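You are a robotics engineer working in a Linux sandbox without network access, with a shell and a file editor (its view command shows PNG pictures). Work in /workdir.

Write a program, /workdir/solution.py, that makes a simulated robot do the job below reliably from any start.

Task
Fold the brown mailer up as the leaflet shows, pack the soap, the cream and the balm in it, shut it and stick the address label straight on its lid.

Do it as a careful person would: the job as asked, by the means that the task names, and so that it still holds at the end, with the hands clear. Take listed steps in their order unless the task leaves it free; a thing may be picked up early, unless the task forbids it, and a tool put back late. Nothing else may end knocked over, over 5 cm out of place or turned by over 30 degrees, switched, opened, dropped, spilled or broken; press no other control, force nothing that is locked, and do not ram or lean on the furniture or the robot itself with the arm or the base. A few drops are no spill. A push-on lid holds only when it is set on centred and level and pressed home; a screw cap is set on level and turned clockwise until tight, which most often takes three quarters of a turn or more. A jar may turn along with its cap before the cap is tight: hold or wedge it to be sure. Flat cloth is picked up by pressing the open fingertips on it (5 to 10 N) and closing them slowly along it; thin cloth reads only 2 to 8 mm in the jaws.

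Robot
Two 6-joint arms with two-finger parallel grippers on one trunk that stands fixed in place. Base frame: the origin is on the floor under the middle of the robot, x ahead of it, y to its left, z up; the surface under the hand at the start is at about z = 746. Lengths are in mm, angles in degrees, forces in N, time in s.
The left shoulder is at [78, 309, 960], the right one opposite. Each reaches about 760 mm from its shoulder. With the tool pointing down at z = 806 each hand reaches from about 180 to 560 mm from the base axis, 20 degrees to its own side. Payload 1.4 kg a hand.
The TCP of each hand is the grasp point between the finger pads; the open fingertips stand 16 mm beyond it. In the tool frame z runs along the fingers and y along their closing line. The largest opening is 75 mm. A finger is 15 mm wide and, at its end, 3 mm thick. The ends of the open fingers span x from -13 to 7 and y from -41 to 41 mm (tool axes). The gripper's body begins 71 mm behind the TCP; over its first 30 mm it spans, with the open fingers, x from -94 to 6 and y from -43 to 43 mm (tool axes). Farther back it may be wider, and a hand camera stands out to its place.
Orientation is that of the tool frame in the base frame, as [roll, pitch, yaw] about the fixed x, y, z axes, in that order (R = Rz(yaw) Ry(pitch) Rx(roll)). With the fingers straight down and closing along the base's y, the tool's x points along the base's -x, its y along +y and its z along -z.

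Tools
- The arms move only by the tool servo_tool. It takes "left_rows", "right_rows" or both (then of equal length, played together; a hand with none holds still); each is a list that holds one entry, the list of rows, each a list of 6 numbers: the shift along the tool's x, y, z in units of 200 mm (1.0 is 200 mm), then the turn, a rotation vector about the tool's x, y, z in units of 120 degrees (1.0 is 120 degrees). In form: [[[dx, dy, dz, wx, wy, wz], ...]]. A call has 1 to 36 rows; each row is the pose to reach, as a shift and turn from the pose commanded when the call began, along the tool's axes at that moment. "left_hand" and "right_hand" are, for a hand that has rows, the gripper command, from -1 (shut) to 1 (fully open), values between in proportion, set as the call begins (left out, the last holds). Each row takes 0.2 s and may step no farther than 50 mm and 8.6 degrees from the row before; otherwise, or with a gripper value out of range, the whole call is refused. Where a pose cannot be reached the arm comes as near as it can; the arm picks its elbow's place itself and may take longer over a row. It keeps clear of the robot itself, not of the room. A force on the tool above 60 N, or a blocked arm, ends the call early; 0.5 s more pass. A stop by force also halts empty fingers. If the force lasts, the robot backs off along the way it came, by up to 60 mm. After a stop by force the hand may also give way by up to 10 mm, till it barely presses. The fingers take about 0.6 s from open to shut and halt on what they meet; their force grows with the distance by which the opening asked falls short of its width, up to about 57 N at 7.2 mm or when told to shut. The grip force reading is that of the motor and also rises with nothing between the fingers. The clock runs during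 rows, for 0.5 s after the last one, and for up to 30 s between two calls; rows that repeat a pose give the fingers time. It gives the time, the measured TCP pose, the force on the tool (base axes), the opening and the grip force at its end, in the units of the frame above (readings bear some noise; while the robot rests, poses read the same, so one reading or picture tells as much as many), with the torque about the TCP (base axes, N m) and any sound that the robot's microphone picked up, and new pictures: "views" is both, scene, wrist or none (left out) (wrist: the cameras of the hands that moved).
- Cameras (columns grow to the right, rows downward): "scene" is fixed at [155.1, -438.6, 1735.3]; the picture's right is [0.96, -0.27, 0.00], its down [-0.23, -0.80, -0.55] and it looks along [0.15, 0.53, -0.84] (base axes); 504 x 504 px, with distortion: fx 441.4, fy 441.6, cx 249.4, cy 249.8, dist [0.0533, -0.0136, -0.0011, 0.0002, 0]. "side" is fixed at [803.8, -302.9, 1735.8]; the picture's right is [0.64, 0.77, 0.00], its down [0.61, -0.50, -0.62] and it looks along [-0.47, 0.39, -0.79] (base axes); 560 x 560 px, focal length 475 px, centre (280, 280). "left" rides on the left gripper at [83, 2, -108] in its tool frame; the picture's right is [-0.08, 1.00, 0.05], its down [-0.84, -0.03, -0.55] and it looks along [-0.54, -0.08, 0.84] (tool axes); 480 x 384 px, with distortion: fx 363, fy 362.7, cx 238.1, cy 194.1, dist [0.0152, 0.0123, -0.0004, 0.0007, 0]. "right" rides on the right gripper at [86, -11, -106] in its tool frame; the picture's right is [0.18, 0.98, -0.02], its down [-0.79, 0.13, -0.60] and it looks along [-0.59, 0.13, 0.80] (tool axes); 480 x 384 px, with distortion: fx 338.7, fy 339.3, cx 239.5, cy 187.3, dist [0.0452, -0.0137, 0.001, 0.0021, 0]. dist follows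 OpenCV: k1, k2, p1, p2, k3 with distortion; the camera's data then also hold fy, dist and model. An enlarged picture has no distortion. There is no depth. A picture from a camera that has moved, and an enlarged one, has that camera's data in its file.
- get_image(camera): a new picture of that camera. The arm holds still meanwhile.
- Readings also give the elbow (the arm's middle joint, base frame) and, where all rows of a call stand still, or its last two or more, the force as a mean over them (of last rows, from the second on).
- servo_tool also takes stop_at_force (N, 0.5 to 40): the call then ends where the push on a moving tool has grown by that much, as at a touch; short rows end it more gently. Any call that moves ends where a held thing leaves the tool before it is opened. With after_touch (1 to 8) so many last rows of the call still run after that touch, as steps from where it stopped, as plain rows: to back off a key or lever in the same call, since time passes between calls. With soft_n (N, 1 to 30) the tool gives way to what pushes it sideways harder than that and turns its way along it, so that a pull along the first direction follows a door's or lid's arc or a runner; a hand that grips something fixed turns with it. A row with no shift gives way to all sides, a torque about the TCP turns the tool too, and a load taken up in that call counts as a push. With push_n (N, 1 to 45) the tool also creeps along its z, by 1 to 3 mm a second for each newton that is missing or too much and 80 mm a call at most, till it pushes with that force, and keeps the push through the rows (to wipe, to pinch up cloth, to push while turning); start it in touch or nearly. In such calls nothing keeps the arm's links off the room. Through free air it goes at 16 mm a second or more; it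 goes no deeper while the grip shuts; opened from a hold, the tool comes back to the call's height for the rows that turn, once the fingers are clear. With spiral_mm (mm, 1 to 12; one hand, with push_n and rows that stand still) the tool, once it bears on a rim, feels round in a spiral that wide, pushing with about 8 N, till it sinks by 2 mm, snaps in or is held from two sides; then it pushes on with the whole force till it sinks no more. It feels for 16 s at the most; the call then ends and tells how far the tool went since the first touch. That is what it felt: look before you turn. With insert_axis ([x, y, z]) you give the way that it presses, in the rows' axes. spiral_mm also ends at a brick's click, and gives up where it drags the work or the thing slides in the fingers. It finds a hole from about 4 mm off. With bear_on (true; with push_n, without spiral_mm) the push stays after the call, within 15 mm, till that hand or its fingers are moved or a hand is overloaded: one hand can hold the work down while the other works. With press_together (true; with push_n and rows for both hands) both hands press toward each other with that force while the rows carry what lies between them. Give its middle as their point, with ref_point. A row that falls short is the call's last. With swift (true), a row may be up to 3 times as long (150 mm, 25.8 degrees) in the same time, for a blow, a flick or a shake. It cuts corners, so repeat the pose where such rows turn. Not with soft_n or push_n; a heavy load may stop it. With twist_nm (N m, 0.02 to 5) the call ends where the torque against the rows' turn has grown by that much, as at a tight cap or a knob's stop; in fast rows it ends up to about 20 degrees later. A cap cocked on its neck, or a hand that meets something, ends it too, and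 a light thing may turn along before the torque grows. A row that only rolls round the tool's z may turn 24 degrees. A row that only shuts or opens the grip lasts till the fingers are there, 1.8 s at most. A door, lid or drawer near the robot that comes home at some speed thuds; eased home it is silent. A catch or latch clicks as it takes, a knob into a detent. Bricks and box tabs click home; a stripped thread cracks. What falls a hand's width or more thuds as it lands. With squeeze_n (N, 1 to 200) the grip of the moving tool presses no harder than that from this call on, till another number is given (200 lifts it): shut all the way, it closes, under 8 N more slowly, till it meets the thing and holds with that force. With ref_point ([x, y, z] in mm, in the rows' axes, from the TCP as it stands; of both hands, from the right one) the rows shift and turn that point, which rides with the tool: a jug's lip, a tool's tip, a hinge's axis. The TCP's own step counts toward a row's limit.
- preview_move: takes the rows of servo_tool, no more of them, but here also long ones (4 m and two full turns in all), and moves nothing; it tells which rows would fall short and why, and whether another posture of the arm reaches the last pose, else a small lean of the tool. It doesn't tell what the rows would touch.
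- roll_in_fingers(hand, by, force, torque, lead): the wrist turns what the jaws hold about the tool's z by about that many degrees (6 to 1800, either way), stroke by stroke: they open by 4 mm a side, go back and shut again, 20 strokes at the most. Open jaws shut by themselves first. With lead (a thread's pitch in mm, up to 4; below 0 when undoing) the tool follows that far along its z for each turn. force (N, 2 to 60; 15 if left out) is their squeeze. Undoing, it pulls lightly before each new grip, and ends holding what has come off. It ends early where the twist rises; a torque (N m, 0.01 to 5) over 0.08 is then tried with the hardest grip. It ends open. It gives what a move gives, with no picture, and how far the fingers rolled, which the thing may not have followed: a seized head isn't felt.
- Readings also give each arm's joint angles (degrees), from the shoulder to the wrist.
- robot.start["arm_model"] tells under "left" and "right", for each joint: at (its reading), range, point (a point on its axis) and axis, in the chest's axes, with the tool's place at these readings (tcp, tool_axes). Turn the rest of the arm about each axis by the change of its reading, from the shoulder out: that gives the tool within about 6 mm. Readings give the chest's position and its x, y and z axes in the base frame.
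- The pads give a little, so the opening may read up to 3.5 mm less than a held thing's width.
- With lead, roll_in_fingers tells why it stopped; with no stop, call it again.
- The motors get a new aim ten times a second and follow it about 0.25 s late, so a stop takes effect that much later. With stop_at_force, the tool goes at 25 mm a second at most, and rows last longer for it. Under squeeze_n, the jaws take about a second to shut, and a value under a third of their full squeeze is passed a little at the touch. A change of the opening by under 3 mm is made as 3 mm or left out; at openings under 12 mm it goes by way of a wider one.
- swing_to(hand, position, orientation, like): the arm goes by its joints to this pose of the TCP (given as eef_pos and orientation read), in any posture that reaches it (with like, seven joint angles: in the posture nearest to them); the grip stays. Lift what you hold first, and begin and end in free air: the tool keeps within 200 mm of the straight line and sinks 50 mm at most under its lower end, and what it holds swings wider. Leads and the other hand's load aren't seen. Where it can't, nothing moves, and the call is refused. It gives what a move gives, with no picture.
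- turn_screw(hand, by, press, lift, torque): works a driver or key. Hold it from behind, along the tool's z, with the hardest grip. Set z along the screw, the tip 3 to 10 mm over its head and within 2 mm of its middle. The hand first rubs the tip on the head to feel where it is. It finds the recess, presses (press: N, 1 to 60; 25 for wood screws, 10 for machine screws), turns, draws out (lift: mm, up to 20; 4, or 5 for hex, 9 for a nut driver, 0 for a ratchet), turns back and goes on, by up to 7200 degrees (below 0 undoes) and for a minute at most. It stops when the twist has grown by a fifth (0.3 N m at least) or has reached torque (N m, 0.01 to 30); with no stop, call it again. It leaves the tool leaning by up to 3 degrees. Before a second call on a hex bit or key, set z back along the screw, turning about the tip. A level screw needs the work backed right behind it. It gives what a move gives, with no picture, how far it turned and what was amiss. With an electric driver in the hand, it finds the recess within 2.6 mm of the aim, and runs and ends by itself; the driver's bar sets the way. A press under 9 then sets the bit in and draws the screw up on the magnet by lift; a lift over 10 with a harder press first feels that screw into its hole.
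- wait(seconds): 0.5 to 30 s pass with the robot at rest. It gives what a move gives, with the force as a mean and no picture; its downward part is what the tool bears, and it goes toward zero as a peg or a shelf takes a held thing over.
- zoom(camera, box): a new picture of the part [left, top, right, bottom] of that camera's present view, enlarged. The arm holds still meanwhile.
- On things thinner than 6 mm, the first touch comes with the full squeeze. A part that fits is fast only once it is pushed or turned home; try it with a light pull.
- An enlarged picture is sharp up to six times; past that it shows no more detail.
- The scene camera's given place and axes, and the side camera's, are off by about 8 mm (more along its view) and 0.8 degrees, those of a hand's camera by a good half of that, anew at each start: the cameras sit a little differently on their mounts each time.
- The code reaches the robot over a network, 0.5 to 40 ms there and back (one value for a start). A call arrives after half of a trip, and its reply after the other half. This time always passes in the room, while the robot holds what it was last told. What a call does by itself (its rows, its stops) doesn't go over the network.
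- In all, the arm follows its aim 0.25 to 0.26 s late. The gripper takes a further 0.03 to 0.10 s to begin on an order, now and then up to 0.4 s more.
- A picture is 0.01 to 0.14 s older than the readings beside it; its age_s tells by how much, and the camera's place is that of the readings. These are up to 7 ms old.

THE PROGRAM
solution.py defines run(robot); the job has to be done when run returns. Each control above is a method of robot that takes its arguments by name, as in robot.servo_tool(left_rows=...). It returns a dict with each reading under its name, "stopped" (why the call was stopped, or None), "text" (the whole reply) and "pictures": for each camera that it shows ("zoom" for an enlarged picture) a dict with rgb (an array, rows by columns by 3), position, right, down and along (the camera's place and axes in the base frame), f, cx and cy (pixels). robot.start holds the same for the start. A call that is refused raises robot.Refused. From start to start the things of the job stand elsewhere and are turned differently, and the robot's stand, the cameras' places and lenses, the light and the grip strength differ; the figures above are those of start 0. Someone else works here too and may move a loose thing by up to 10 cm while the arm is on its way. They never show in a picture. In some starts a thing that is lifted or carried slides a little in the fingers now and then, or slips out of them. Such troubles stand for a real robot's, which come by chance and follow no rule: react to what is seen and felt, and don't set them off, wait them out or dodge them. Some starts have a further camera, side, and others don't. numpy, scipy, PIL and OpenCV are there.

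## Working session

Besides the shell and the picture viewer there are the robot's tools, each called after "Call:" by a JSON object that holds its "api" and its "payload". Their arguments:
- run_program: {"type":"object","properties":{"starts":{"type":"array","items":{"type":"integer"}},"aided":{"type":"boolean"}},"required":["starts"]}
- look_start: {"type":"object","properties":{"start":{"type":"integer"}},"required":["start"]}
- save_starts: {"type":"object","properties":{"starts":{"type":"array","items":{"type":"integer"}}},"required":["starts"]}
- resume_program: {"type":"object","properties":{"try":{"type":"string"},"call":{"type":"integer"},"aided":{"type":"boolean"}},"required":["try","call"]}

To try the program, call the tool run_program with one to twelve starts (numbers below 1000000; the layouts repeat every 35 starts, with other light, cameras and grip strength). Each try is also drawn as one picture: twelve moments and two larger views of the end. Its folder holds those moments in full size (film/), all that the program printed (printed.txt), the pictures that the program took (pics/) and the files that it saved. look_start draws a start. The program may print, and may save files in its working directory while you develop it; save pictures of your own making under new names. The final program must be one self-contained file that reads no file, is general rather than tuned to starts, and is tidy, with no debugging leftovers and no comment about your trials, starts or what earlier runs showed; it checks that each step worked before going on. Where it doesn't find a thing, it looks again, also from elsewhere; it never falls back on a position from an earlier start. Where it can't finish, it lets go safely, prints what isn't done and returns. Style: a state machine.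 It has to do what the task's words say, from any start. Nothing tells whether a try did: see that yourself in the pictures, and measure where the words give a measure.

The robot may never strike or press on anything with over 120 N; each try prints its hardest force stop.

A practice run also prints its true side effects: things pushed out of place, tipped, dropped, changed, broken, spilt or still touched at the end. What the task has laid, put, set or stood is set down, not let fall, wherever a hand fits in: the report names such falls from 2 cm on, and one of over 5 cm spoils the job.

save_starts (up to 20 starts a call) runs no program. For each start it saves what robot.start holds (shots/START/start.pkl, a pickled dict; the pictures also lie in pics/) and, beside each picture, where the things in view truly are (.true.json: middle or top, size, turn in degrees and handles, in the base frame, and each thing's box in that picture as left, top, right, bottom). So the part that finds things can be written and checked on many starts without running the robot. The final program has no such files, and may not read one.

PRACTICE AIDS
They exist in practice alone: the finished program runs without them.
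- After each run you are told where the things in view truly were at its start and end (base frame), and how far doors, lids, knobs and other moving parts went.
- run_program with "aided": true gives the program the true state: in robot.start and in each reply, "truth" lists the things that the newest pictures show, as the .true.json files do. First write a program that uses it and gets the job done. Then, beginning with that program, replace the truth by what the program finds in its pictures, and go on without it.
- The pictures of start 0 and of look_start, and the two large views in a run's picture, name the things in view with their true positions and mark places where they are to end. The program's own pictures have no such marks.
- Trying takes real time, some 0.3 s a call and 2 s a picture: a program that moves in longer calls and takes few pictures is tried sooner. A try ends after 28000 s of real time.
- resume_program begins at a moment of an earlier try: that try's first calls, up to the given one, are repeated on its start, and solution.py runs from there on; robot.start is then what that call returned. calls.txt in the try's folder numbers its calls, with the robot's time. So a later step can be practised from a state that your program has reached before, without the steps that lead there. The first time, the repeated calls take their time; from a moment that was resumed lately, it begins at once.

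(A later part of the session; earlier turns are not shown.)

```bash
cd /workdir && cp final_111.py solution.py; cut -c1-190 runs/120_start255/notes.txt | tail -18; cat tools/mm; cat tools/final.py
```

```text
[245 522s] == CHECKPOINT roll left TRUE Lback ear=89 Lfront ear=90 Linner=71 Llid wing=2 Louter=51 Ltop=38 back=84 box[434, 39, 751] yaw1 tilt0 front=90
[249 524s] look [ 4.3  8.5 -1.6] 87%/3  back 84(99) Louter 50(27) Ltop 49(36) Linner 64(30) LfrontE 90(12) LbackE 88(11) Lwing 2(58)   8s
[250 534s] choose right (1, -40, 56) [0.]
[252 540s] took r at [-58.  -37.9  41.2] err [-1.5  0.1 -1.9] F [ 0.1 -0.3  0.5] w 2.50 TRUE Rback ear=-23 Rfront ear=-18 box[434, 39, 752] yaw1 tilt0
[257 544s] look [ 1.7 -0.2 -0.1] 88%/3     3s
[257 544s] plan left ['83/55/180', '83/55/180'] [0.  0.6]
[259 553s] lid l at [ 68.8  69.2 119.6] err [-1.4 -0.8 -0.1] F [5.1 1.6 0.1] w 0.00 TRUE back=90
[261 555s] lid l at [ 84.2  67.9 118.3] err [-1.1 -2.1  0.2] F [-5.5 -1.1 -0.7] w 0.00 TRUE box[434, 39, 751] yaw1 tilt0
[265 558s] look [-0.3 -0.4  0.1] 86%/3     3s
[265 558s] choose left (48, 0) [0.  0.3 0.2 0.3]
[267 568s] over l at [28.2 74.7 61.4] err [0.3 4.6 1. ] F [ 0.6 -0.4 -1.7] w 59.80 TRUE Louter=84 back=88 box[434, 39, 752] yaw1 tilt0
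[271 572s] shut l at [28.9 95.5 24.2] err [ 1.   0.2 -2. ] F [ 1.3 -1.2  0.2] w 8.30 TRUE Linner=119 Louter=90 Ltop=60 box[434, 39, 751] yaw1 tilt0
[273 576s] press l at [27.5 95.8 25. ] err [-0.4  0.5 -2.2] F [ 3.2 -1.9 -6.2] w 9.00 TRUE box[433, 40, 752] yaw1 tilt0
[275 579s] shut l at [26.8 96.3 25.1] err [-1.1  1.  -1.1] F [-0.6 -0.9  0.5] w 8.30 TRUE box[433, 40, 751] yaw1 tilt0
[277 583s] !! {'heard': 'click, click'}
[277 583s] press l at [27.2 96.6 22.5] err [-0.7  1.3 -4.7] F [ 0.7 -1.   0.4] w 9.00 TRUE Linner=100 Ltop=80 box[433, 40, 752] yaw1 tilt0
[282 591s] == CHECKPOINT swap TRUE box[433, 40, 751] yaw1 tilt0
[282 591s] wall 187 cpu 16 mem 441
#!/bin/sh
# mock several starts, show only trouble
cd /workdir; python3 tools/build.py exp/${X:-job}.py
echo "$@" | tr ' ' '\n' | OMP_NUM_THREADS=1 xargs -P2 -I{} sh -c 'timeout 250 python3 tools/mock.py {} > /tmp/mm_{}.txt 2>&1'
for n in "$@"; do awk -v n=$n '/CHECKPOINT/{s=$5" "$6" "$7} /folding place/{fp=$0; sub(/.*place/,"",fp)} /FAILURE|Error|no view| q\[/{l=$0; sub(/^[^\]]*\] /,"",l); print "   ",s,":",l} END{print n,fp,"->",s}' /tmp/mm_$n.txt | sed 's/TRUE//; s/  */ /g' | cut -c1-190; done
"""final.py [out] -> tidy single file"""
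import sys,glob,re,ast,builtins,collections
parts=[open(f).read() for f in sorted(glob.glob('/workdir/src/[a-y]_*.py'))]
s='\n'.join(l for p in parts for l in p.split('\n') if not (l.endswith('# DEV') or l.endswith('# TRACE')))
s=re.sub(r'\n{4,}','\n\n\n',s).rstrip()+'\n'
t=ast.parse(s)
out=sys.argv[1] if len(sys.argv)>1 else '/workdir/solution.py'
open(out,'w').write(s)
words=collections.Counter(re.findall(r'[A-Za-z_][A-Za-z_0-9]*',s))
defined=set()
for n in ast.walk(t):
    if isinstance(n,(ast.FunctionDef,ast.ClassDef)):
        defined.add(n.name)
        if words[n.name]<2 and not n.name.startswith(('state_','__')): print('unused def',n.name)
    if isinstance(n,(ast.Import,ast.ImportFrom)):
        for a in n.names:
            k=(a.asname or a.name).split('.')[0]; defined.add(k)
            if words[k]<2: print('unused import',k)
    if isinstance(n,ast.Name) and isinstance(n.ctx,ast.Store): defined.add(n.id)
    if isinstance(n,ast.arg): defined.add(n.arg)
    if isinstance(n,ast.ExceptHandler) and n.name: defined.add(n.name)
loads=collections.Counter(n.id for n in ast.walk(t) if isinstance(n,ast.Name) and isinstance(n.ctx,ast.Load))
for k in loads:
    if k not in defined and not hasattr(builtins,k): print('UNDEFINED',k)
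attr_load=collections.Counter(n.attr for n in ast.walk(t) if isinstance(n,ast.Attribute) and isinstance(n.ctx,ast.Load))
for n in ast.walk(t):
    if isinstance(n,ast.Attribute) and isinstance(n.ctx,ast.Store) and not attr_load[n.attr]: print('attr never read',n.attr)
    if isinstance(n,ast.FunctionDef):
        if not loads[n.name] and not attr_load[n.name] and not n.name.startswith(('state_','__')): print('never called',n.name)
        st=set(m.id for m in ast.walk(n) if isinstance(m,ast.Name) and isinstance(m.ctx,ast.Store))|set(a.arg for a in n.args.args)
        ld=set(m.id for m in ast.walk(n) if isinstance(m,ast.Name) and isinstance(m.ctx,ast.Load))
        for k in st-ld-{'_','self'}: print('unused local',n.name,k)
for n in t.body:
    if isinstance(n,ast.Assign):
        for m in ast.walk(n.targets[0]):
            if isinstance(m,ast.Name) and not loads[m.id]: print('unused constant',m.id)
print(len(s.split('\n')),'lines; longest',max(map(len,s.split('\n'))), 'over 130:',sum(len(l)>130 for l in s.split('\n')))
```

```bash
cd /workdir; tools/mm 0 1; python3 tools/final.py && cp solution.py final_121.py && rm -rf src_121 && cp -r src src_121 && diff final_111.py final_121.py; grep -n "DEV\|TRACE\|pickle\|open(" solution.py
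```

```text
0 [ 15. 400. 70.] -> rub 
1 [ 2.2 400. -15. ] -> rub 
3150 lines; longest 139 over 130: 10
2337,2339c2337,2339
<                 # The wall's top widens as they sink, so further presses rock the hand inward to give it room.
<                 tilts = (0, 0, -2, -4, -5, -5, -5, -2, 0) if attempt % 3 else (0, 0, 0, 0)
<                 self.rig.grip(hand, 0, squeeze_n=9)
---
>                 # The wall's top widens as they sink, so further presses are slacker still and rock the hand inward.
>                 tilts, squeeze = ((0, 0, -2, -4, -5, -5, -5, -2, 0), 3) if attempt % 3 else ((0, 0, 0, 0), 9)
>                 self.rig.grip(hand, 0, squeeze_n=squeeze)
2341c2341
<                            [-min(12 + 2 * attempt, 24) * EZ] * len(tilts) + [np.zeros(3)] * 3, 30)
---
>                            [-min(12 + 3 * attempt, 24) * EZ] * len(tilts) + [np.zeros(3)] * 3, 30)
2438c2438,2440
<         self.shove(hand, [shifted(pose, 10 * EZ), pose, pose, pose], [-k * EZ for k in (0, 0, 1.5, 1.5)], 50)
---
>         self.rig.line(hand, [shifted(pose, 12 * EZ)], 50)
>         # A set opening keeps the jaws from closing further as the carton lands.
>         self.shove(hand, [pose] * 3, [-k * EZ for k in (0, 1.5, 1.5)], 50, arm.opening - 1.3)
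3040d3041
<         self.rig.heard = ""
3042,3043d3042
<         if "crack" in self.rig.heard:
<             self.flaws.append(f"the carton of the {name} has been dented")
3052a3052,3054
>         if "crack" in self.rig.heard:
>             self.flaws.append(f"the carton of the {name} has been dented")
>         self.rig.heard = ""
3103:    def state_reopen(self):
```

Call:
{"api": "run_program", "payload": {"starts": [274,275,276,277,278,279,280,281,282,283,284,285]}}

```text
start 274: the program ran to its end; ended at 1101 s after 577 calls; force stops 0; side effects: none; picture: runs/121_start274/film.png
truly, at the start (base frame, mm): brown mailer middle [416.0, -151.0, 749.0], turned -99.0 degrees; soap middle [464.0, 347.0, 761.0], turned -112.0 degrees; brown mailer inside top [420.0, -151.0, 750.0], turned -99.0 degrees; cream middle [554.0, 354.0, 762.0], turned -59.0 degrees; balm middle [616.0, 303.0, 762.0], turned -102.0 degrees; address label middle [403.0, -496.0, 823.0], turned -93.0 degrees; label feeder middle [429.0, -498.0, 785.0], turned -93.0 degrees; brown mailer right inner wall middle [387.0, -348.0, 749.0], turned to 0.0 degrees (shut 90.0, open 0.0); brown mailer right wall top middle [392.0, -314.0, 749.0], turned to 0.0 degrees (shut 90.0, open 0.0); brown mailer right front ear middle [313.0, -257.0, 749.0], turned to -0.0 degrees (shut 90.0, open 0.0); teal t-shirt middle [344.0, -689.0, 784.0], its own corners (two of the hem, then the upper outer ends) [[342.0, -768.0, 749.0], [332.0, -695.0, 749.0], [438.0, -641.0, 748.0], [260.0, -741.0, 748.0]], the middle of its top edge [358.0, -605.0, 752.0], 19% lying open; brown mailer right outer wall middle [397.0, -279.0, 749.0], turned to -0.0 degrees (shut 90.0, open 0.0); brown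 mailer right back ear middle [484.0, -282.0, 749.0], turned to 0.0 degrees (shut 90.0, open 0.0); right drawer of the table middle [423.0, -393.0, 652.0], slid to 0.0 (shut 0.0, open 310.0); order board middle [554.0, 338.0, 750.0], turned 71.0 degrees; brown mailer front wall middle [330.0, -138.0, 749.0], turned to 0.0 degrees (shut 90.0, open 0.0)
truly, at the end (base frame, mm): brown mailer middle [409.0, 13.0, 749.0], turned -93.0 degrees; soap middle [402.0, 10.0, 777.0], turned 91.0 degrees; brown mailer inside top [413.0, 13.0, 750.0], turned -93.0 degrees; cream middle [428.0, 15.0, 760.0], turned -88.0 degrees; balm middle [389.0, 13.0, 759.0], turned 90.0 degrees; address label middle [409.0, 11.0, 812.0], turned -92.0 degrees; label feeder middle [429.0, -498.0, 785.0], turned -93.0 degrees; teal t-shirt middle [344.0, -689.0, 784.0], its own corners (two of the hem, then the upper outer ends) [[342.0, -768.0, 749.0], [332.0, -695.0, 749.0], [438.0, -641.0, 748.0], [260.0, -741.0, 748.0]], the middle of its top edge [358.0, -605.0, 752.0], 19% lying open; brown mailer left wall top middle [413.0, 108.0, 812.0], turned to 80.7 degrees (shut 90.0, open 0.0); brown mailer left front ear middle [382.0, 109.0, 779.0], turned to 89.5 degrees (shut 90.0, open 0.0); order board middle [555.0, 338.0, 750.0], turned 71.0 degrees; brown mailer left outer wall middle [414.0, 111.0, 781.0], turned to 89.6 degrees (shut 90.0, open 0.0); brown mailer left inner wall middle [413.0, 104.0, 782.0], turned to 98.6 degrees (shut 90.0, open 0.0); brown mailer left lid wing middle [414.0, 97.0, 787.0], turned to 97.4 degrees (shut 90.0, open 0.0); brown mailer right wall top middle [405.0, -82.0, 812.0], turned to 91.2 degrees (shut 90.0, open 0.0); left drawer of the table middle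 [430.0, 207.0, 652.0], slid to 0.0 (shut 0.0, open 310.0)
truly, parts that move: brown mailer right inner wall turns from 90 (shut) to 0 (open) degrees: 0 at the start, -0.1 to 107.3 on the way, 88.2 at the end; brown mailer right wall top turns from 90 (shut) to 0 (open) degrees: 0 at the start, 0 to 98.9 on the way, 91.2 at the end; brown mailer right front ear turns from 90 (shut) to 0 (open) degrees: -0 at the start, -30.6 to 164.5 on the way, 89.5 at the end; brown mailer right outer wall turns from 90 (shut) to 0 (open) degrees: -0 at the start, -0.4 to 90.5 on the way, 89.6 at the end; brown mailer right back ear turns from 90 (shut) to 0 (open) degrees: 0 at the start, -29.9 to 159.2 on the way, 89.5 at the end; right drawer of the table slides from 0 (shut) to 310 (open) mm: 0 at the start, 0 to 0 on the way, 0 at the end; brown mailer front wall turns from 90 (shut) to 0 (open) degrees: 0 at the start, 0 to 149.2 on the way, 89.5 at the end; brown mailer right lid wing turns from 90 (shut) to 0 (open) degrees: 0 at the start, 0 to 163.2 on the way, 95 at the end
The mailer is packed, shut and labelled.

start 275: the program ran to its end; ended at 1087 s after 568 calls; force stops 0; side effects: none; picture: runs/121_start275/film.png
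truly, at the start (base frame, mm): brown mailer middle [391.0, 29.0, 759.0], turned -111.0 degrees; soap middle [406.0, 527.0, 773.0], turned 41.0 degrees; brown mailer inside top [394.0, 28.0, 761.0], turned -111.0 degrees; cream middle [422.0, 445.0, 773.0], turned -158.0 degrees; balm middle [428.0, 369.0, 772.0], turned 110.0 degrees; address label middle [385.0, -327.0, 833.0], turned -105.0 degrees; label feeder middle [410.0, -334.0, 795.0], turned -105.0 degrees; teal t-shirt middle [334.0, -530.0, 795.0], its own corners (two of the hem, then the upper outer ends) [[328.0, -609.0, 759.0], [322.0, -535.0, 759.0], [430.0, -486.0, 759.0], [248.0, -578.0, 759.0]], the middle of its top edge [352.0, -447.0, 762.0], 19% lying open; brown mailer right inner wall middle [320.0, -157.0, 759.0], turned to 0.0 degrees (shut 90.0, open 0.0); washcloth middle [545.0, -504.0, 779.0], its own corners [[531.0, -551.0, 760.0], [607.0, -468.0, 760.0], [511.0, -481.0, 797.0], [447.0, -568.0, 760.0]], 28% lying open; brown mailer right wall top middle [333.0, -125.0, 759.0], turned to 0.0 degrees (shut 90.0, open 0.0); order board middle [410.0, 437.0, 761.0], turned 5.0 degrees; brown mailer right outer wall middle [345.0, -92.0, 759.0], turned to -0.0 degrees (shut 90.0, open 0.0); right drawer of the table middle [428.0, -239.0, 663.0], slid to 0.0 (shut 0.0, open 310.0); brown mailer right back ear middle [429.0, -114.0, 759.0], turned to 0.0 degrees (shut 90.0, open 0.0); brown mailer right lid wing middle [515.0, -136.0, 759.0], turned to 0.0 degrees (shut 90.0, open 0.0)
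truly, at the end (base frame, mm): brown mailer middle [412.0, 15.0, 759.0], turned -90.0 degrees; soap middle [408.0, 14.0, 788.0], turned -89.0 degrees; brown mailer inside top [416.0, 15.0, 761.0], turned -90.0 degrees; cream middle [427.0, 16.0, 770.0], turned 91.0 degrees; balm middle [392.0, 17.0, 769.0], turned 91.0 degrees; address label middle [408.0, 17.0, 822.0], turned -90.0 degrees; teal t-shirt middle [334.0, -530.0, 795.0], its own corners (two of the hem, then the upper outer ends) [[328.0, -609.0, 759.0], [322.0, -535.0, 759.0], [430.0, -486.0, 759.0], [248.0, -578.0, 759.0]], the middle of its top edge [352.0, -447.0, 762.0], 19% lying open; label feeder middle [410.0, -334.0, 795.0], turned -105.0 degrees; order board middle [410.0, 437.0, 761.0], turned 5.0 degrees; washcloth middle [545.0, -504.0, 779.0], its own corners [[531.0, -551.0, 760.0], [607.0, -468.0, 760.0], [511.0, -481.0, 797.0], [447.0, -568.0, 760.0]], 28% lying open; brown mailer left wall top middle [412.0, 110.0, 823.0], turned to 83.3 degrees (shut 90.0, open 0.0); brown mailer left front ear middle [381.0, 110.0, 790.0], turned to 89.5 degrees (shut 90.0, open 0.0); left drawer of the table middle [464.0, 360.0, 663.0], slid to 0.0 (shut 0.0, open 310.0); brown mailer left outer wall middle [413.0, 114.0, 791.0], turned to 89.6 degrees (shut 90.0, open 0.0); brown mailer left inner wall middle [412.0, 106.0, 792.0], turned to 96.0 degrees (shut 90.0, open 0.0); brown mailer left lid wing middle [414.0, 101.0, 797.0], turned to 92.8 degrees (shut 90.0, open 0.0)
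truly, parts that move: brown mailer right inner wall turns from 90 (shut) to 0 (open) degrees: 0 at the start, 0 to 111.8 on the way, 92.6 at the end; brown mailer right wall top turns from 90 (shut) to 0 (open) degrees: 0 at the start, -0.3 to 98.1 on the way, 86.7 at the end; brown mailer right outer wall turns from 90 (shut) to 0 (open) degrees: -0 at the start, -0.7 to 90.6 on the way, 89.6 at the end; right drawer of the table slides from 0 (shut) to 310 (open) mm: 0 at the start, 0 to 0 on the way, 0 at the end; brown mailer right back ear turns from 90 (shut) to 0 (open) degrees: 0 at the start, -34.6 to 168.3 on the way, 89.5 at the end; brown mailer right lid wing turns from 90 (shut) to 0 (open) degrees: 0 at the start, -0.2 to 164.3 on the way, 94.5 at the end; brown mailer left front ear turns from 90 (shut) to 0 (open) degrees: -0 at the start, -12.6 to 162.8 on the way, 89.5 at the end; brown mailer left inner wall turns from 90 (shut) to 0 (open) degrees: 0 at the start, 0 to 110.2 on the way, 96 at the end
The mailer is packed, shut and labelled.

start 276: the program ran to its end; ended at 1126 s after 594 calls; force stops 0; side effects: none; picture: runs/121_start276/film.png
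truly, at the start (base frame, mm): brown mailer middle [376.0, -38.0, 746.0], turned -91.0 degrees; soap middle [579.0, 367.0, 759.0], turned -118.0 degrees; brown mailer inside top [380.0, -38.0, 747.0], turned -91.0 degrees; cream middle [484.0, 358.0, 760.0], turned 49.0 degrees; balm middle [420.0, 368.0, 759.0], turned -140.0 degrees; address label middle [374.0, -398.0, 819.0], turned -81.0 degrees; brown mailer front wall middle [289.0, -37.0, 746.0], turned to 0.0 degrees (shut 90.0, open 0.0); brown mailer right front ear middle [288.0, -157.0, 746.0], turned to -0.0 degrees (shut 90.0, open 0.0); brown mailer left front ear middle [291.0, 83.0, 746.0], turned to -0.0 degrees (shut 90.0, open 0.0); brown mailer right outer wall middle [375.0, -168.0, 746.0], turned to -0.0 degrees (shut 90.0, open 0.0); brown mailer right wall top middle [374.0, -203.0, 746.0], turned to 0.0 degrees (shut 90.0, open 0.0); brown mailer left inner wall middle [379.0, 161.0, 746.0], turned to 0.0 degrees (shut 90.0, open 0.0); brown mailer left outer wall middle [378.0, 92.0, 746.0], turned to -0.0 degrees (shut 90.0, open 0.0); brown mailer back wall middle [465.0, -39.0, 746.0], turned to -0.0 degrees (shut 90.0, open 0.0); brown mailer left wall top middle [378.0, 127.0, 746.0], turned to 0.0 degrees (shut 90.0, open 0.0); brown mailer right inner wall middle [374.0, -237.0, 746.0], turned to 0.0 degrees (shut 90.0, open 0.0)
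truly, at the end (base frame, mm): brown mailer middle [418.0, 16.0, 746.0], turned -65.0 degrees; soap middle [412.0, 14.0, 776.0], turned 119.0 degrees; brown mailer inside top [422.0, 18.0, 747.0], turned -65.0 degrees; cream middle [430.0, 22.0, 757.0], turned -62.0 degrees; balm middle [397.0, 5.0, 757.0], turned 118.0 degrees; address label middle [415.0, 16.0, 809.0], turned -65.0 degrees; label feeder middle [399.0, -394.0, 782.0], turned -81.0 degrees; teal t-shirt middle [297.0, -599.0, 781.0], its own corners (two of the hem, then the upper outer ends) [[291.0, -678.0, 746.0], [284.0, -605.0, 746.0], [393.0, -556.0, 745.0], [210.0, -647.0, 745.0]], the middle of its top edge [315.0, -516.0, 749.0], 19% lying open; order board middle [484.0, 379.0, 747.0], turned -88.0 degrees; washcloth middle [508.0, -575.0, 766.0], its own corners [[493.0, -622.0, 747.0], [571.0, -539.0, 747.0], [474.0, -552.0, 784.0], [410.0, -638.0, 747.0]], 28% lying open; right drawer of the table middle [392.0, -309.0, 649.0], slid to 0.0 (shut 0.0, open 310.0); brown mailer left wall top middle [379.0, 103.0, 809.0], turned to 91.2 degrees (shut 90.0, open 0.0); brown mailer left outer wall middle [377.0, 106.0, 778.0], turned to 89.6 degrees (shut 90.0, open 0.0); left drawer of the table middle [431.0, 290.0, 649.0], slid to 0.0 (shut 0.0, open 310.0); brown mailer left front ear middle [350.0, 90.0, 776.0], turned to 89.5 degrees (shut 90.0, open 0.0); brown mailer left inner wall middle [380.0, 99.0, 778.0], turned to 88.1 degrees (shut 90.0, open 0.0)
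truly, parts that move: brown mailer front wall turns from 90 (shut) to 0 (open) degrees: 0 at the start, 0 to 154.1 on the way, 89.5 at the end; brown mailer right front ear turns from 90 (shut) to 0 (open) degrees: -0 at the start, -51.4 to 163.9 on the way, 89.5 at the end; brown mailer left front ear turns from 90 (shut) to 0 (open) degrees: -0 at the start, -51.4 to 164.4 on the way, 89.5 at the end; brown mailer right outer wall turns from 90 (shut) to 0 (open) degrees: -0 at the start, -0.1 to 90.6 on the way, 89.6 at the end; brown mailer right wall top turns from 90 (shut) to 0 (open) degrees: 0 at the start, 0 to 98.8 on the way, 89.5 at the end; brown mailer left inner wall turns from 90 (shut) to 0 (open) degrees: 0 at the start, 0 to 109.4 on the way, 88.1 at the end; brown mailer left outer wall turns from 90 (shut) to 0 (open) degrees: -0 at the start, -0 to 90.6 on the way, 89.6 at the end; brown mailer back wall turns from 90 (shut) to 0 (open) degrees: -0 at the start, -0.4 to 155.6 on the way, 90.9 at the end
The mailer is packed, shut and labelled.

start 277: the program ran to its end; ended at 1711 s after 925 calls; force stops 0; side effects: order soap on the floor; order cream on the floor; order balm on the floor; picture: runs/121_start277/film.png
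truly, at the start (base frame, mm): brown mailer middle [474.0, 44.0, 752.0], turned -143.0 degrees; soap middle [432.0, 425.0, 766.0], turned -143.0 degrees; brown mailer inside top [477.0, 40.0, 754.0], turned -143.0 degrees; cream middle [512.0, 415.0, 765.0], turned -110.0 degrees; balm middle [580.0, 455.0, 766.0], turned -83.0 degrees; address label middle [479.0, -431.0, 826.0], turned -126.0 degrees; brown mailer right inner wall middle [316.0, -77.0, 752.0], turned to -0.0 degrees (shut 90.0, open 0.0); brown mailer right wall top middle [343.0, -56.0, 752.0], turned to -0.0 degrees (shut 90.0, open 0.0); brown mailer right front ear middle [326.0, 40.0, 752.0], turned to -0.0 degrees (shut 90.0, open 0.0); brown mailer right outer wall middle [371.0, -35.0, 752.0], turned to -0.0 degrees (shut 90.0, open 0.0); brown mailer right back ear middle [431.0, -98.0, 752.0], turned to 0.0 degrees (shut 90.0, open 0.0); brown mailer front wall middle [421.0, 113.0, 752.0], turned to 0.0 degrees (shut 90.0, open 0.0); brown mailer right lid wing middle [492.0, -162.0, 752.0], turned to 0.0 degrees (shut 90.0, open 0.0); brown mailer back wall middle [528.0, -27.0, 752.0], turned to -0.0 degrees (shut 90.0, open 0.0); brown mailer lid middle [580.0, -95.0, 752.0], turned to -0.0 degrees (shut 90.0, open 0.0); order board middle [522.0, 429.0, 754.0], turned 103.0 degrees
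truly, at the end (base frame, mm): brown mailer middle [402.0, 451.0, 96.0], turned -96.0 degrees; soap middle [316.0, 497.0, 10.0], turned 27.0 degrees; brown mailer inside top [399.0, 452.0, 99.0], turned -96.0 degrees; cream middle [359.0, 426.0, 10.0], turned 84.0 degrees; balm middle [376.0, 522.0, 11.0], turned -96.0 degrees; address label middle [479.0, -431.0, 826.0], turned -126.0 degrees; label feeder middle [500.0, -446.0, 788.0], turned -126.0 degrees; teal t-shirt middle [441.0, -627.0, 788.0], its own corners (two of the hem, then the upper outer ends) [[439.0, -707.0, 752.0], [430.0, -633.0, 752.0], [536.0, -581.0, 752.0], [357.0, -679.0, 752.0]], the middle of its top edge [457.0, -544.0, 756.0], 19% lying open; order board middle [523.0, 429.0, 754.0], turned 103.0 degrees; left drawer of the table middle [491.0, 268.0, 656.0], slid to 49.7 (shut 0.0, open 310.0); right drawer of the table middle [525.0, -333.0, 656.0], slid to 0.0 (shut 0.0, open 310.0)
truly, parts that move: brown mailer right inner wall turns from 90 (shut) to 0 (open) degrees: -0 at the start, -0.5 to 110.1 on the way, 88.5 at the end; brown mailer right wall top turns from 90 (shut) to 0 (open) degrees: -0 at the start, -0.3 to 98.8 on the way, 90.8 at the end; brown mailer right front ear turns from 90 (shut) to 0 (open) degrees: -0 at the start, -13.8 to 164.9 on the way, 89.6 at the end; brown mailer right outer wall turns from 90 (shut) to 0 (open) degrees: -0 at the start, -1.9 to 90.5 on the way, 89.6 at the end; brown mailer right back ear turns from 90 (shut) to 0 (open) degrees: 0 at the start, -7.1 to 161.2 on the way, 89.5 at the end; brown mailer front wall turns from 90 (shut) to 0 (open) degrees: 0 at the start, -0.2 to 143.7 on the way, 90.3 at the end; brown mailer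 right lid wing turns from 90 (shut) to 0 (open) degrees: 0 at the start, 0 to 165 on the way, 97.5 at the end; brown mailer back wall turns from 90 (shut) to 0 (open) degrees: -0 at the start, -0.3 to 141.2 on the way, 90.6 at the end
front: the left hand has no room for its move
stow soap: the soap has slipped out of the fingers
lid: the lid does not go with the fingers
lid: the mailer cannot be made out
lid: the mailer cannot be made out
lid: the mailer cannot be made out
lid: the mailer cannot be made out
Not done: the step 'lid' and all that follows it

start 278: the program ran to its end; ended at 1121 s after 579 calls; force stops 0; side effects: none; picture: runs/121_start278/film.png
truly, at the start (base frame, mm): brown mailer middle [455.0, 82.0, 742.0], turned -75.0 degrees; soap middle [617.0, 577.0, 755.0], turned -24.0 degrees; brown mailer inside top [459.0, 83.0, 744.0], turned -75.0 degrees; cream middle [640.0, 501.0, 756.0], turned -22.0 degrees; balm middle [607.0, 447.0, 756.0], turned -6.0 degrees; address label middle [486.0, -333.0, 816.0], turned -74.0 degrees; teal t-shirt middle [413.0, -530.0, 778.0], its own corners (two of the hem, then the upper outer ends) [[412.0, -609.0, 742.0], [401.0, -536.0, 742.0], [506.0, -481.0, 742.0], [330.0, -583.0, 742.0]], the middle of its top edge [426.0, -446.0, 746.0], 19% lying open; label feeder middle [511.0, -326.0, 778.0], turned -74.0 degrees; washcloth middle [622.0, -492.0, 762.0], its own corners [[611.0, -539.0, 744.0], [683.0, -452.0, 744.0], [587.0, -471.0, 780.0], [529.0, -561.0, 743.0]], 28% lying open; right drawer of the table middle [490.0, -233.0, 646.0], slid to 0.0 (shut 0.0, open 310.0); brown mailer right inner wall middle [507.0, -111.0, 742.0], turned to 0.0 degrees (shut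 90.0, open 0.0); brown mailer right front ear middle [403.0, -56.0, 742.0], turned to -0.0 degrees (shut 90.0, open 0.0); brown mailer right wall top middle [498.0, -77.0, 742.0], turned to 0.0 degrees (shut 90.0, open 0.0); brown mailer left inner wall middle [404.0, 274.0, 742.0], turned to 0.0 degrees (shut 90.0, open 0.0); brown mailer right outer wall middle [489.0, -44.0, 742.0], turned to -0.0 degrees (shut 90.0, open 0.0); left drawer of the table middle [432.0, 367.0, 646.0], slid to 58.3 (shut 0.0, open 310.0)
truly, at the end (base frame, mm): brown mailer middle [405.0, 14.0, 742.0], turned -90.0 degrees; soap middle [402.0, 10.0, 770.0], turned -91.0 degrees; brown mailer inside top [409.0, 14.0, 744.0], turned -90.0 degrees; cream middle [422.0, 4.0, 753.0], turned -90.0 degrees; balm middle [385.0, 13.0, 753.0], turned -90.0 degrees; address label middle [408.0, 16.0, 805.0], turned -90.0 degrees; teal t-shirt middle [413.0, -530.0, 778.0], its own corners (two of the hem, then the upper outer ends) [[412.0, -609.0, 742.0], [401.0, -536.0, 742.0], [506.0, -481.0, 742.0], [330.0, -583.0, 742.0]], the middle of its top edge [426.0, -446.0, 746.0], 19% lying open; label feeder middle [511.0, -326.0, 778.0], turned -74.0 degrees; left drawer of the table middle [432.0, 367.0, 646.0], slid to 58.3 (shut 0.0, open 310.0); brown mailer left wall top middle [406.0, 110.0, 806.0], turned to 80.9 degrees (shut 90.0, open 0.0); brown mailer left front ear middle [374.0, 110.0, 773.0], turned to 89.5 degrees (shut 90.0, open 0.0); brown mailer left outer wall middle [406.0, 113.0, 774.0], turned to 89.6 degrees (shut 90.0, open 0.0); brown mailer left inner wall middle [406.0, 106.0, 775.0], turned to 98.4 degrees (shut 90.0, open 0.0); brown mailer left lid wing middle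 [407.0, 100.0, 780.0], turned to 94.6 degrees (shut 90.0, open 0.0); brown mailer left back ear middle [437.0, 109.0, 772.0], turned to 89.5 degrees (shut 90.0, open 0.0); brown mailer right wall top middle [404.0, -81.0, 805.0], turned to 90.8 degrees (shut 90.0, open 0.0)
truly, parts that move: right drawer of the table slides from 0 (shut) to 310 (open) mm: 0 at the start, 0 to 0 on the way, 0 at the end; brown mailer right inner wall turns from 90 (shut) to 0 (open) degrees: 0 at the start, -0.3 to 106.1 on the way, 88.5 at the end; brown mailer right front ear turns from 90 (shut) to 0 (open) degrees: -0 at the start, -44.6 to 166.4 on the way, 89.5 at the end; brown mailer right wall top turns from 90 (shut) to 0 (open) degrees: 0 at the start, 0 to 98.2 on the way, 90.8 at the end; brown mailer left inner wall turns from 90 (shut) to 0 (open) degrees: 0 at the start, 0 to 107.6 on the way, 98.4 at the end; brown mailer right outer wall turns from 90 (shut) to 0 (open) degrees: -0 at the start, -0 to 90.6 on the way, 89.6 at the end; left drawer of the table slides from 0 (shut) to 310 (open) mm: 58.3 at the start, 58.3 to 58.3 on the way, 58.3 at the end; brown mailer left wall top turns from 90 (shut) to 0 (open) degrees: 0 at the start, 0 to 98.7 on the way, 80.9 at the end
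pick balm: the balm has been moved
The mailer is packed, shut and labelled.

start 279: the program ran to its end; ended at 1108 s after 582 calls; force stops 0; side effects: none; picture: runs/121_start279/film.png
truly, at the start (base frame, mm): brown mailer middle [398.0, 51.0, 761.0], turned -93.0 degrees; soap middle [479.0, 597.0, 775.0], turned 122.0 degrees; brown mailer inside top [402.0, 51.0, 762.0], turned -93.0 degrees; cream middle [458.0, 499.0, 775.0], turned 165.0 degrees; balm middle [408.0, 432.0, 774.0], turned 120.0 degrees; address label middle [387.0, -275.0, 835.0], turned -69.0 degrees; teal t-shirt middle [352.0, -493.0, 796.0], its own corners (two of the hem, then the upper outer ends) [[351.0, -572.0, 761.0], [340.0, -499.0, 761.0], [445.0, -444.0, 761.0], [269.0, -546.0, 761.0]], the middle of its top edge [365.0, -409.0, 764.0], 19% lying open; label feeder middle [411.0, -266.0, 797.0], turned -69.0 degrees; brown mailer right inner wall middle [387.0, -148.0, 761.0], turned to 0.0 degrees (shut 90.0, open 0.0); washcloth middle [561.0, -455.0, 781.0], its own corners [[550.0, -503.0, 762.0], [622.0, -415.0, 762.0], [526.0, -434.0, 799.0], [467.0, -524.0, 762.0]], 28% lying open; brown mailer right wall top middle [389.0, -114.0, 761.0], turned to 0.0 degrees (shut 90.0, open 0.0); order board middle [459.0, 514.0, 762.0], turned -29.0 degrees; brown mailer right outer wall middle [391.0, -79.0, 761.0], turned to -0.0 degrees (shut 90.0, open 0.0); brown mailer right front ear middle [305.0, -64.0, 761.0], turned to -0.0 degrees (shut 90.0, open 0.0); brown mailer right back ear middle [478.0, -73.0, 761.0], turned to 0.0 degrees (shut 90.0, open 0.0); left drawer of the table middle [430.0, 403.0, 665.0], slid to 0.0 (shut 0.0,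 open 310.0)
truly, at the end (base frame, mm): brown mailer middle [410.0, 25.0, 761.0], turned -89.0 degrees; soap middle [407.0, 24.0, 791.0], turned -88.0 degrees; brown mailer inside top [414.0, 26.0, 762.0], turned -89.0 degrees; cream middle [431.0, 24.0, 772.0], turned 89.0 degrees; balm middle [391.0, 26.0, 772.0], turned 91.0 degrees; address label middle [411.0, 28.0, 824.0], turned -88.0 degrees; teal t-shirt middle [352.0, -493.0, 796.0], its own corners (two of the hem, then the upper outer ends) [[351.0, -572.0, 761.0], [340.0, -499.0, 761.0], [445.0, -444.0, 761.0], [269.0, -546.0, 761.0]], the middle of its top edge [365.0, -409.0, 764.0], 19% lying open; label feeder middle [410.0, -266.0, 797.0], turned -69.0 degrees; order board middle [459.0, 514.0, 762.0], turned -29.0 degrees; washcloth middle [561.0, -455.0, 781.0], its own corners [[550.0, -503.0, 762.0], [622.0, -415.0, 762.0], [526.0, -434.0, 799.0], [467.0, -524.0, 762.0]], 28% lying open; brown mailer left wall top middle [408.0, 121.0, 825.0], turned to 81.4 degrees (shut 90.0, open 0.0); brown mailer left front ear middle [376.0, 120.0, 791.0], turned to 89.6 degrees (shut 90.0, open 0.0); brown mailer left outer wall middle [408.0, 124.0, 793.0], turned to 89.6 degrees (shut 90.0, open 0.0); brown mailer left inner wall middle [408.0, 117.0, 794.0], turned to 97.9 degrees (shut 90.0, open 0.0); brown mailer left lid wing middle [409.0, 111.0, 798.0], turned to 93.1 degrees (shut 90.0, open 0.0); brown mailer left back ear middle [439.0, 121.0, 791.0], turned to 89.5 degrees (shut 90.0, open 0.0)
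truly, parts that move: brown mailer right inner wall turns from 90 (shut) to 0 (open) degrees: 0 at the start, 0 to 111.1 on the way, 98.1 at the end; brown mailer right wall top turns from 90 (shut) to 0 (open) degrees: 0 at the start, -0.5 to 98 on the way, 81.2 at the end; brown mailer right outer wall turns from 90 (shut) to 0 (open) degrees: -0 at the start, -0.2 to 90.6 on the way, 89.6 at the end; brown mailer right front ear turns from 90 (shut) to 0 (open) degrees: -0 at the start, -36.2 to 164.3 on the way, 89.5 at the end; brown mailer right back ear turns from 90 (shut) to 0 (open) degrees: 0 at the start, -46.8 to 165 on the way, 89.5 at the end; left drawer of the table slides from 0 (shut) to 310 (open) mm: 0 at the start, 0 to 0 on the way, 0 at the end; brown mailer left inner wall turns from 90 (shut) to 0 (open) degrees: 0 at the start, -0.6 to 109.2 on the way, 97.9 at the end; brown mailer left front ear turns from 90 (shut) to 0 (open) degrees: -0 at the start, -36.2 to 164.5 on the way, 89.6 at the end
The mailer is packed, shut and labelled.

start 280: the program ran to its end; ended at 1346 s after 749 calls; force stops 0; side effects: none; picture: runs/121_start280/film.png
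truly, at the start (base frame, mm): brown mailer middle [387.0, 97.0, 747.0], turned -80.0 degrees; soap middle [457.0, 540.0, 761.0], turned -94.0 degrees; brown mailer inside top [391.0, 98.0, 748.0], turned -80.0 degrees; cream middle [343.0, 519.0, 761.0], turned -121.0 degrees; balm middle [268.0, 531.0, 761.0], turned -90.0 degrees; address label middle [344.0, -276.0, 821.0], turned -88.0 degrees; brown mailer front wall middle [300.0, 82.0, 747.0], turned to 0.0 degrees (shut 90.0, open 0.0); brown mailer right front ear middle [323.0, -36.0, 747.0], turned to -0.0 degrees (shut 90.0, open 0.0); brown mailer right outer wall middle [410.0, -30.0, 747.0], turned to -0.0 degrees (shut 90.0, open 0.0); brown mailer left front ear middle [280.0, 200.0, 747.0], turned to -0.0 degrees (shut 90.0, open 0.0); brown mailer right wall top middle [416.0, -65.0, 747.0], turned to 0.0 degrees (shut 90.0, open 0.0); brown mailer right inner wall middle [422.0, -98.0, 747.0], turned to 0.0 degrees (shut 90.0, open 0.0); brown mailer left inner wall middle [351.0, 293.0, 747.0], turned to 0.0 degrees (shut 90.0, open 0.0); order board middle [351.0, 542.0, 749.0], turned -92.0 degrees; brown mailer left outer wall middle [364.0, 225.0, 747.0], turned to -0.0 degrees (shut 90.0, open 0.0); brown mailer back wall middle [474.0, 113.0, 747.0], turned to -0.0 degrees (shut 90.0, open 0.0)
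truly, at the end (base frame, mm): brown mailer middle [393.0, -2.0, 747.0], turned -104.0 degrees; soap middle [394.0, 2.0, 777.0], turned 75.0 degrees; brown mailer inside top [397.0, -3.0, 748.0], turned -104.0 degrees; cream middle [412.0, -4.0, 758.0], turned 79.0 degrees; balm middle [377.0, 6.0, 758.0], turned 76.0 degrees; address label middle [336.0, -151.0, 746.0], turned -12.0 degrees; teal t-shirt middle [352.0, -515.0, 780.0], its own corners (two of the hem, then the upper outer ends) [[357.0, -595.0, 747.0], [341.0, -522.0, 747.0], [442.0, -460.0, 747.0], [274.0, -575.0, 747.0]], the middle of its top edge [360.0, -431.0, 750.0], 19% lying open; order board middle [351.0, 542.0, 749.0], turned -92.0 degrees; label feeder middle [370.0, -275.0, 783.0], turned -88.0 degrees; left drawer of the table middle [328.0, 381.0, 651.0], slid to 40.7 (shut 0.0, open 310.0); washcloth middle [559.0, -463.0, 767.0], its own corners [[551.0, -512.0, 748.0], [616.0, -420.0, 748.0], [523.0, -445.0, 785.0], [470.0, -539.0, 748.0]], 28% lying open; brown mailer right wall top middle [370.0, -94.0, 811.0], turned to 81.7 degrees (shut 90.0, open 0.0); brown mailer left front ear middle [384.0, 98.0, 777.0], turned to 89.5 degrees (shut 90.0, open 0.0); brown mailer left wall top middle [415.0, 91.0, 810.0], turned to 83.2 degrees (shut 90.0, open 0.0); brown mailer right outer wall middle [370.0, -97.0, 779.0], turned to 89.6 degrees (shut 90.0, open 0.0); brown mailer right front ear middle [340.0, -86.0, 777.0], turned to 90.0 degrees (shut 90.0, open 0.0)
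truly, parts that move: brown mailer front wall turns from 90 (shut) to 0 (open) degrees: 0 at the start, -0.2 to 150 on the way, 89.4 at the end; brown mailer right front ear turns from 90 (shut) to 0 (open) degrees: -0 at the start, -34.1 to 165.5 on the way, 90 at the end; brown mailer right outer wall turns from 90 (shut) to 0 (open) degrees: -0 at the start, -0.7 to 90.6 on the way, 89.6 at the end; brown mailer left front ear turns from 90 (shut) to 0 (open) degrees: -0 at the start, -34.1 to 162.9 on the way, 89.5 at the end; brown mailer right wall top turns from 90 (shut) to 0 (open) degrees: 0 at the start, -0.5 to 98.5 on the way, 81.7 at the end; brown mailer right inner wall turns from 90 (shut) to 0 (open) degrees: 0 at the start, 0 to 105.3 on the way, 97.6 at the end; brown mailer left inner wall turns from 90 (shut) to 0 (open) degrees: 0 at the start, 0 to 104.7 on the way, 96.1 at the end; brown mailer left outer wall turns from 90 (shut) to 0 (open) degrees: -0 at the start, -0 to 90.6 on the way, 89.6 at the end
stick: a move of the left hand ended early
peel: the label cannot be found
peel: the label cannot be found
peel: the label cannot be found
peel: the label cannot be found
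peel: the label cannot be found
Not done: the step 'peel' and all that follows it

start 281: the program ran to its end; ended at 1090 s after 562 calls; force stops 0; side effects: none; picture: runs/121_start281/film.png
truly, at the start (base frame, mm): brown mailer middle [385.0, 10.0, 761.0], turned -110.0 degrees; soap middle [546.0, 473.0, 775.0], turned 94.0 degrees; brown mailer inside top [389.0, 9.0, 763.0], turned -110.0 degrees; cream middle [470.0, 420.0, 776.0], turned 135.0 degrees; balm middle [429.0, 330.0, 774.0], turned -53.0 degrees; address label middle [335.0, -360.0, 835.0], turned -123.0 degrees; label feeder middle [356.0, -374.0, 797.0], turned -123.0 degrees; teal t-shirt middle [269.0, -564.0, 797.0], its own corners (two of the hem, then the upper outer ends) [[259.0, -643.0, 761.0], [257.0, -569.0, 761.0], [367.0, -526.0, 761.0], [181.0, -607.0, 761.0]], the middle of its top edge [292.0, -482.0, 765.0], 19% lying open; washcloth middle [481.0, -551.0, 781.0], its own corners [[464.0, -597.0, 763.0], [546.0, -518.0, 763.0], [449.0, -526.0, 799.0], [380.0, -609.0, 763.0]], 28% lying open; brown mailer right inner wall middle [318.0, -177.0, 761.0], turned to 0.0 degrees (shut 90.0, open 0.0); brown mailer right wall top middle [330.0, -145.0, 761.0], turned to 0.0 degrees (shut 90.0, open 0.0); brown mailer right outer wall middle [342.0, -112.0, 761.0], turned to -0.0 degrees (shut 90.0, open 0.0); brown mailer right back ear middle [427.0, -132.0, 761.0], turned to 0.0 degrees (shut 90.0, open 0.0); brown mailer right lid wing middle [513.0, -153.0, 761.0], turned to 0.0 degrees (shut 90.0, open 0.0); brown mailer right front ear middle [263.0, -74.0, 761.0], turned to -0.0 degrees (shut 90.0, open 0.0); order board middle [483.0, 401.0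, 763.0], turned -32.0 degrees
truly, at the end (base frame, mm): brown mailer middle [403.0, 10.0, 761.0], turned -91.0 degrees; soap middle [395.0, 11.0, 790.0], turned -86.0 degrees; brown mailer inside top [407.0, 10.0, 763.0], turned -91.0 degrees; cream middle [419.0, 12.0, 772.0], turned 90.0 degrees; balm middle [375.0, 11.0, 771.0], turned -90.0 degrees; address label middle [407.0, 10.0, 824.0], turned -91.0 degrees; teal t-shirt middle [269.0, -564.0, 797.0], its own corners (two of the hem, then the upper outer ends) [[259.0, -643.0, 761.0], [257.0, -569.0, 761.0], [367.0, -526.0, 761.0], [181.0, -607.0, 761.0]], the middle of its top edge [292.0, -482.0, 765.0], 19% lying open; label feeder middle [356.0, -374.0, 797.0], turned -123.0 degrees; order board middle [483.0, 401.0, 763.0], turned -32.0 degrees; washcloth middle [481.0, -551.0, 781.0], its own corners [[464.0, -597.0, 763.0], [546.0, -518.0, 763.0], [449.0, -526.0, 799.0], [380.0, -609.0, 763.0]], 28% lying open; left drawer of the table middle [408.0, 322.0, 665.0], slid to 42.9 (shut 0.0, open 310.0); brown mailer left wall top middle [405.0, 106.0, 824.0], turned to 92.6 degrees (shut 90.0, open 0.0); brown mailer left front ear middle [373.0, 106.0, 792.0], turned to 89.5 degrees (shut 90.0, open 0.0); brown mailer left outer wall middle [405.0, 109.0, 793.0], turned to 89.6 degrees (shut 90.0, open 0.0); brown mailer left inner wall middle [405.0, 102.0, 793.0], turned to 86.8 degrees (shut 90.0, open 0.0); brown mailer left lid wing middle [406.0, 95.0, 799.0], turned to 95.7 degrees (shut 90.0, open 0.0)
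truly, parts that move: brown mailer right inner wall turns from 90 (shut) to 0 (open) degrees: 0 at the start, 0 to 102.3 on the way, 87.8 at the end; brown mailer right wall top turns from 90 (shut) to 0 (open) degrees: 0 at the start, -0.4 to 98.4 on the way, 91.6 at the end; brown mailer right outer wall turns from 90 (shut) to 0 (open) degrees: -0 at the start, -0.5 to 90.6 on the way, 89.6 at the end; brown mailer right back ear turns from 90 (shut) to 0 (open) degrees: 0 at the start, -48.7 to 164.6 on the way, 89.5 at the end; brown mailer right lid wing turns from 90 (shut) to 0 (open) degrees: 0 at the start, 0 to 166.7 on the way, 97.3 at the end; brown mailer right front ear turns from 90 (shut) to 0 (open) degrees: -0 at the start, -61.3 to 163.8 on the way, 89.5 at the end; brown mailer left front ear turns from 90 (shut) to 0 (open) degrees: -0 at the start, -61.3 to 161.3 on the way, 89.5 at the end; left drawer of the table slides from 0 (shut) to 310 (open) mm: 42.9 at the start, 42.9 to 42.9 on the way, 42.9 at the end
The mailer is packed, shut and labelled.

start 282: the program ran to its end; ended at 1088 s after 549 calls; force stops 0; side effects: none; picture: runs/121_start282/film.png
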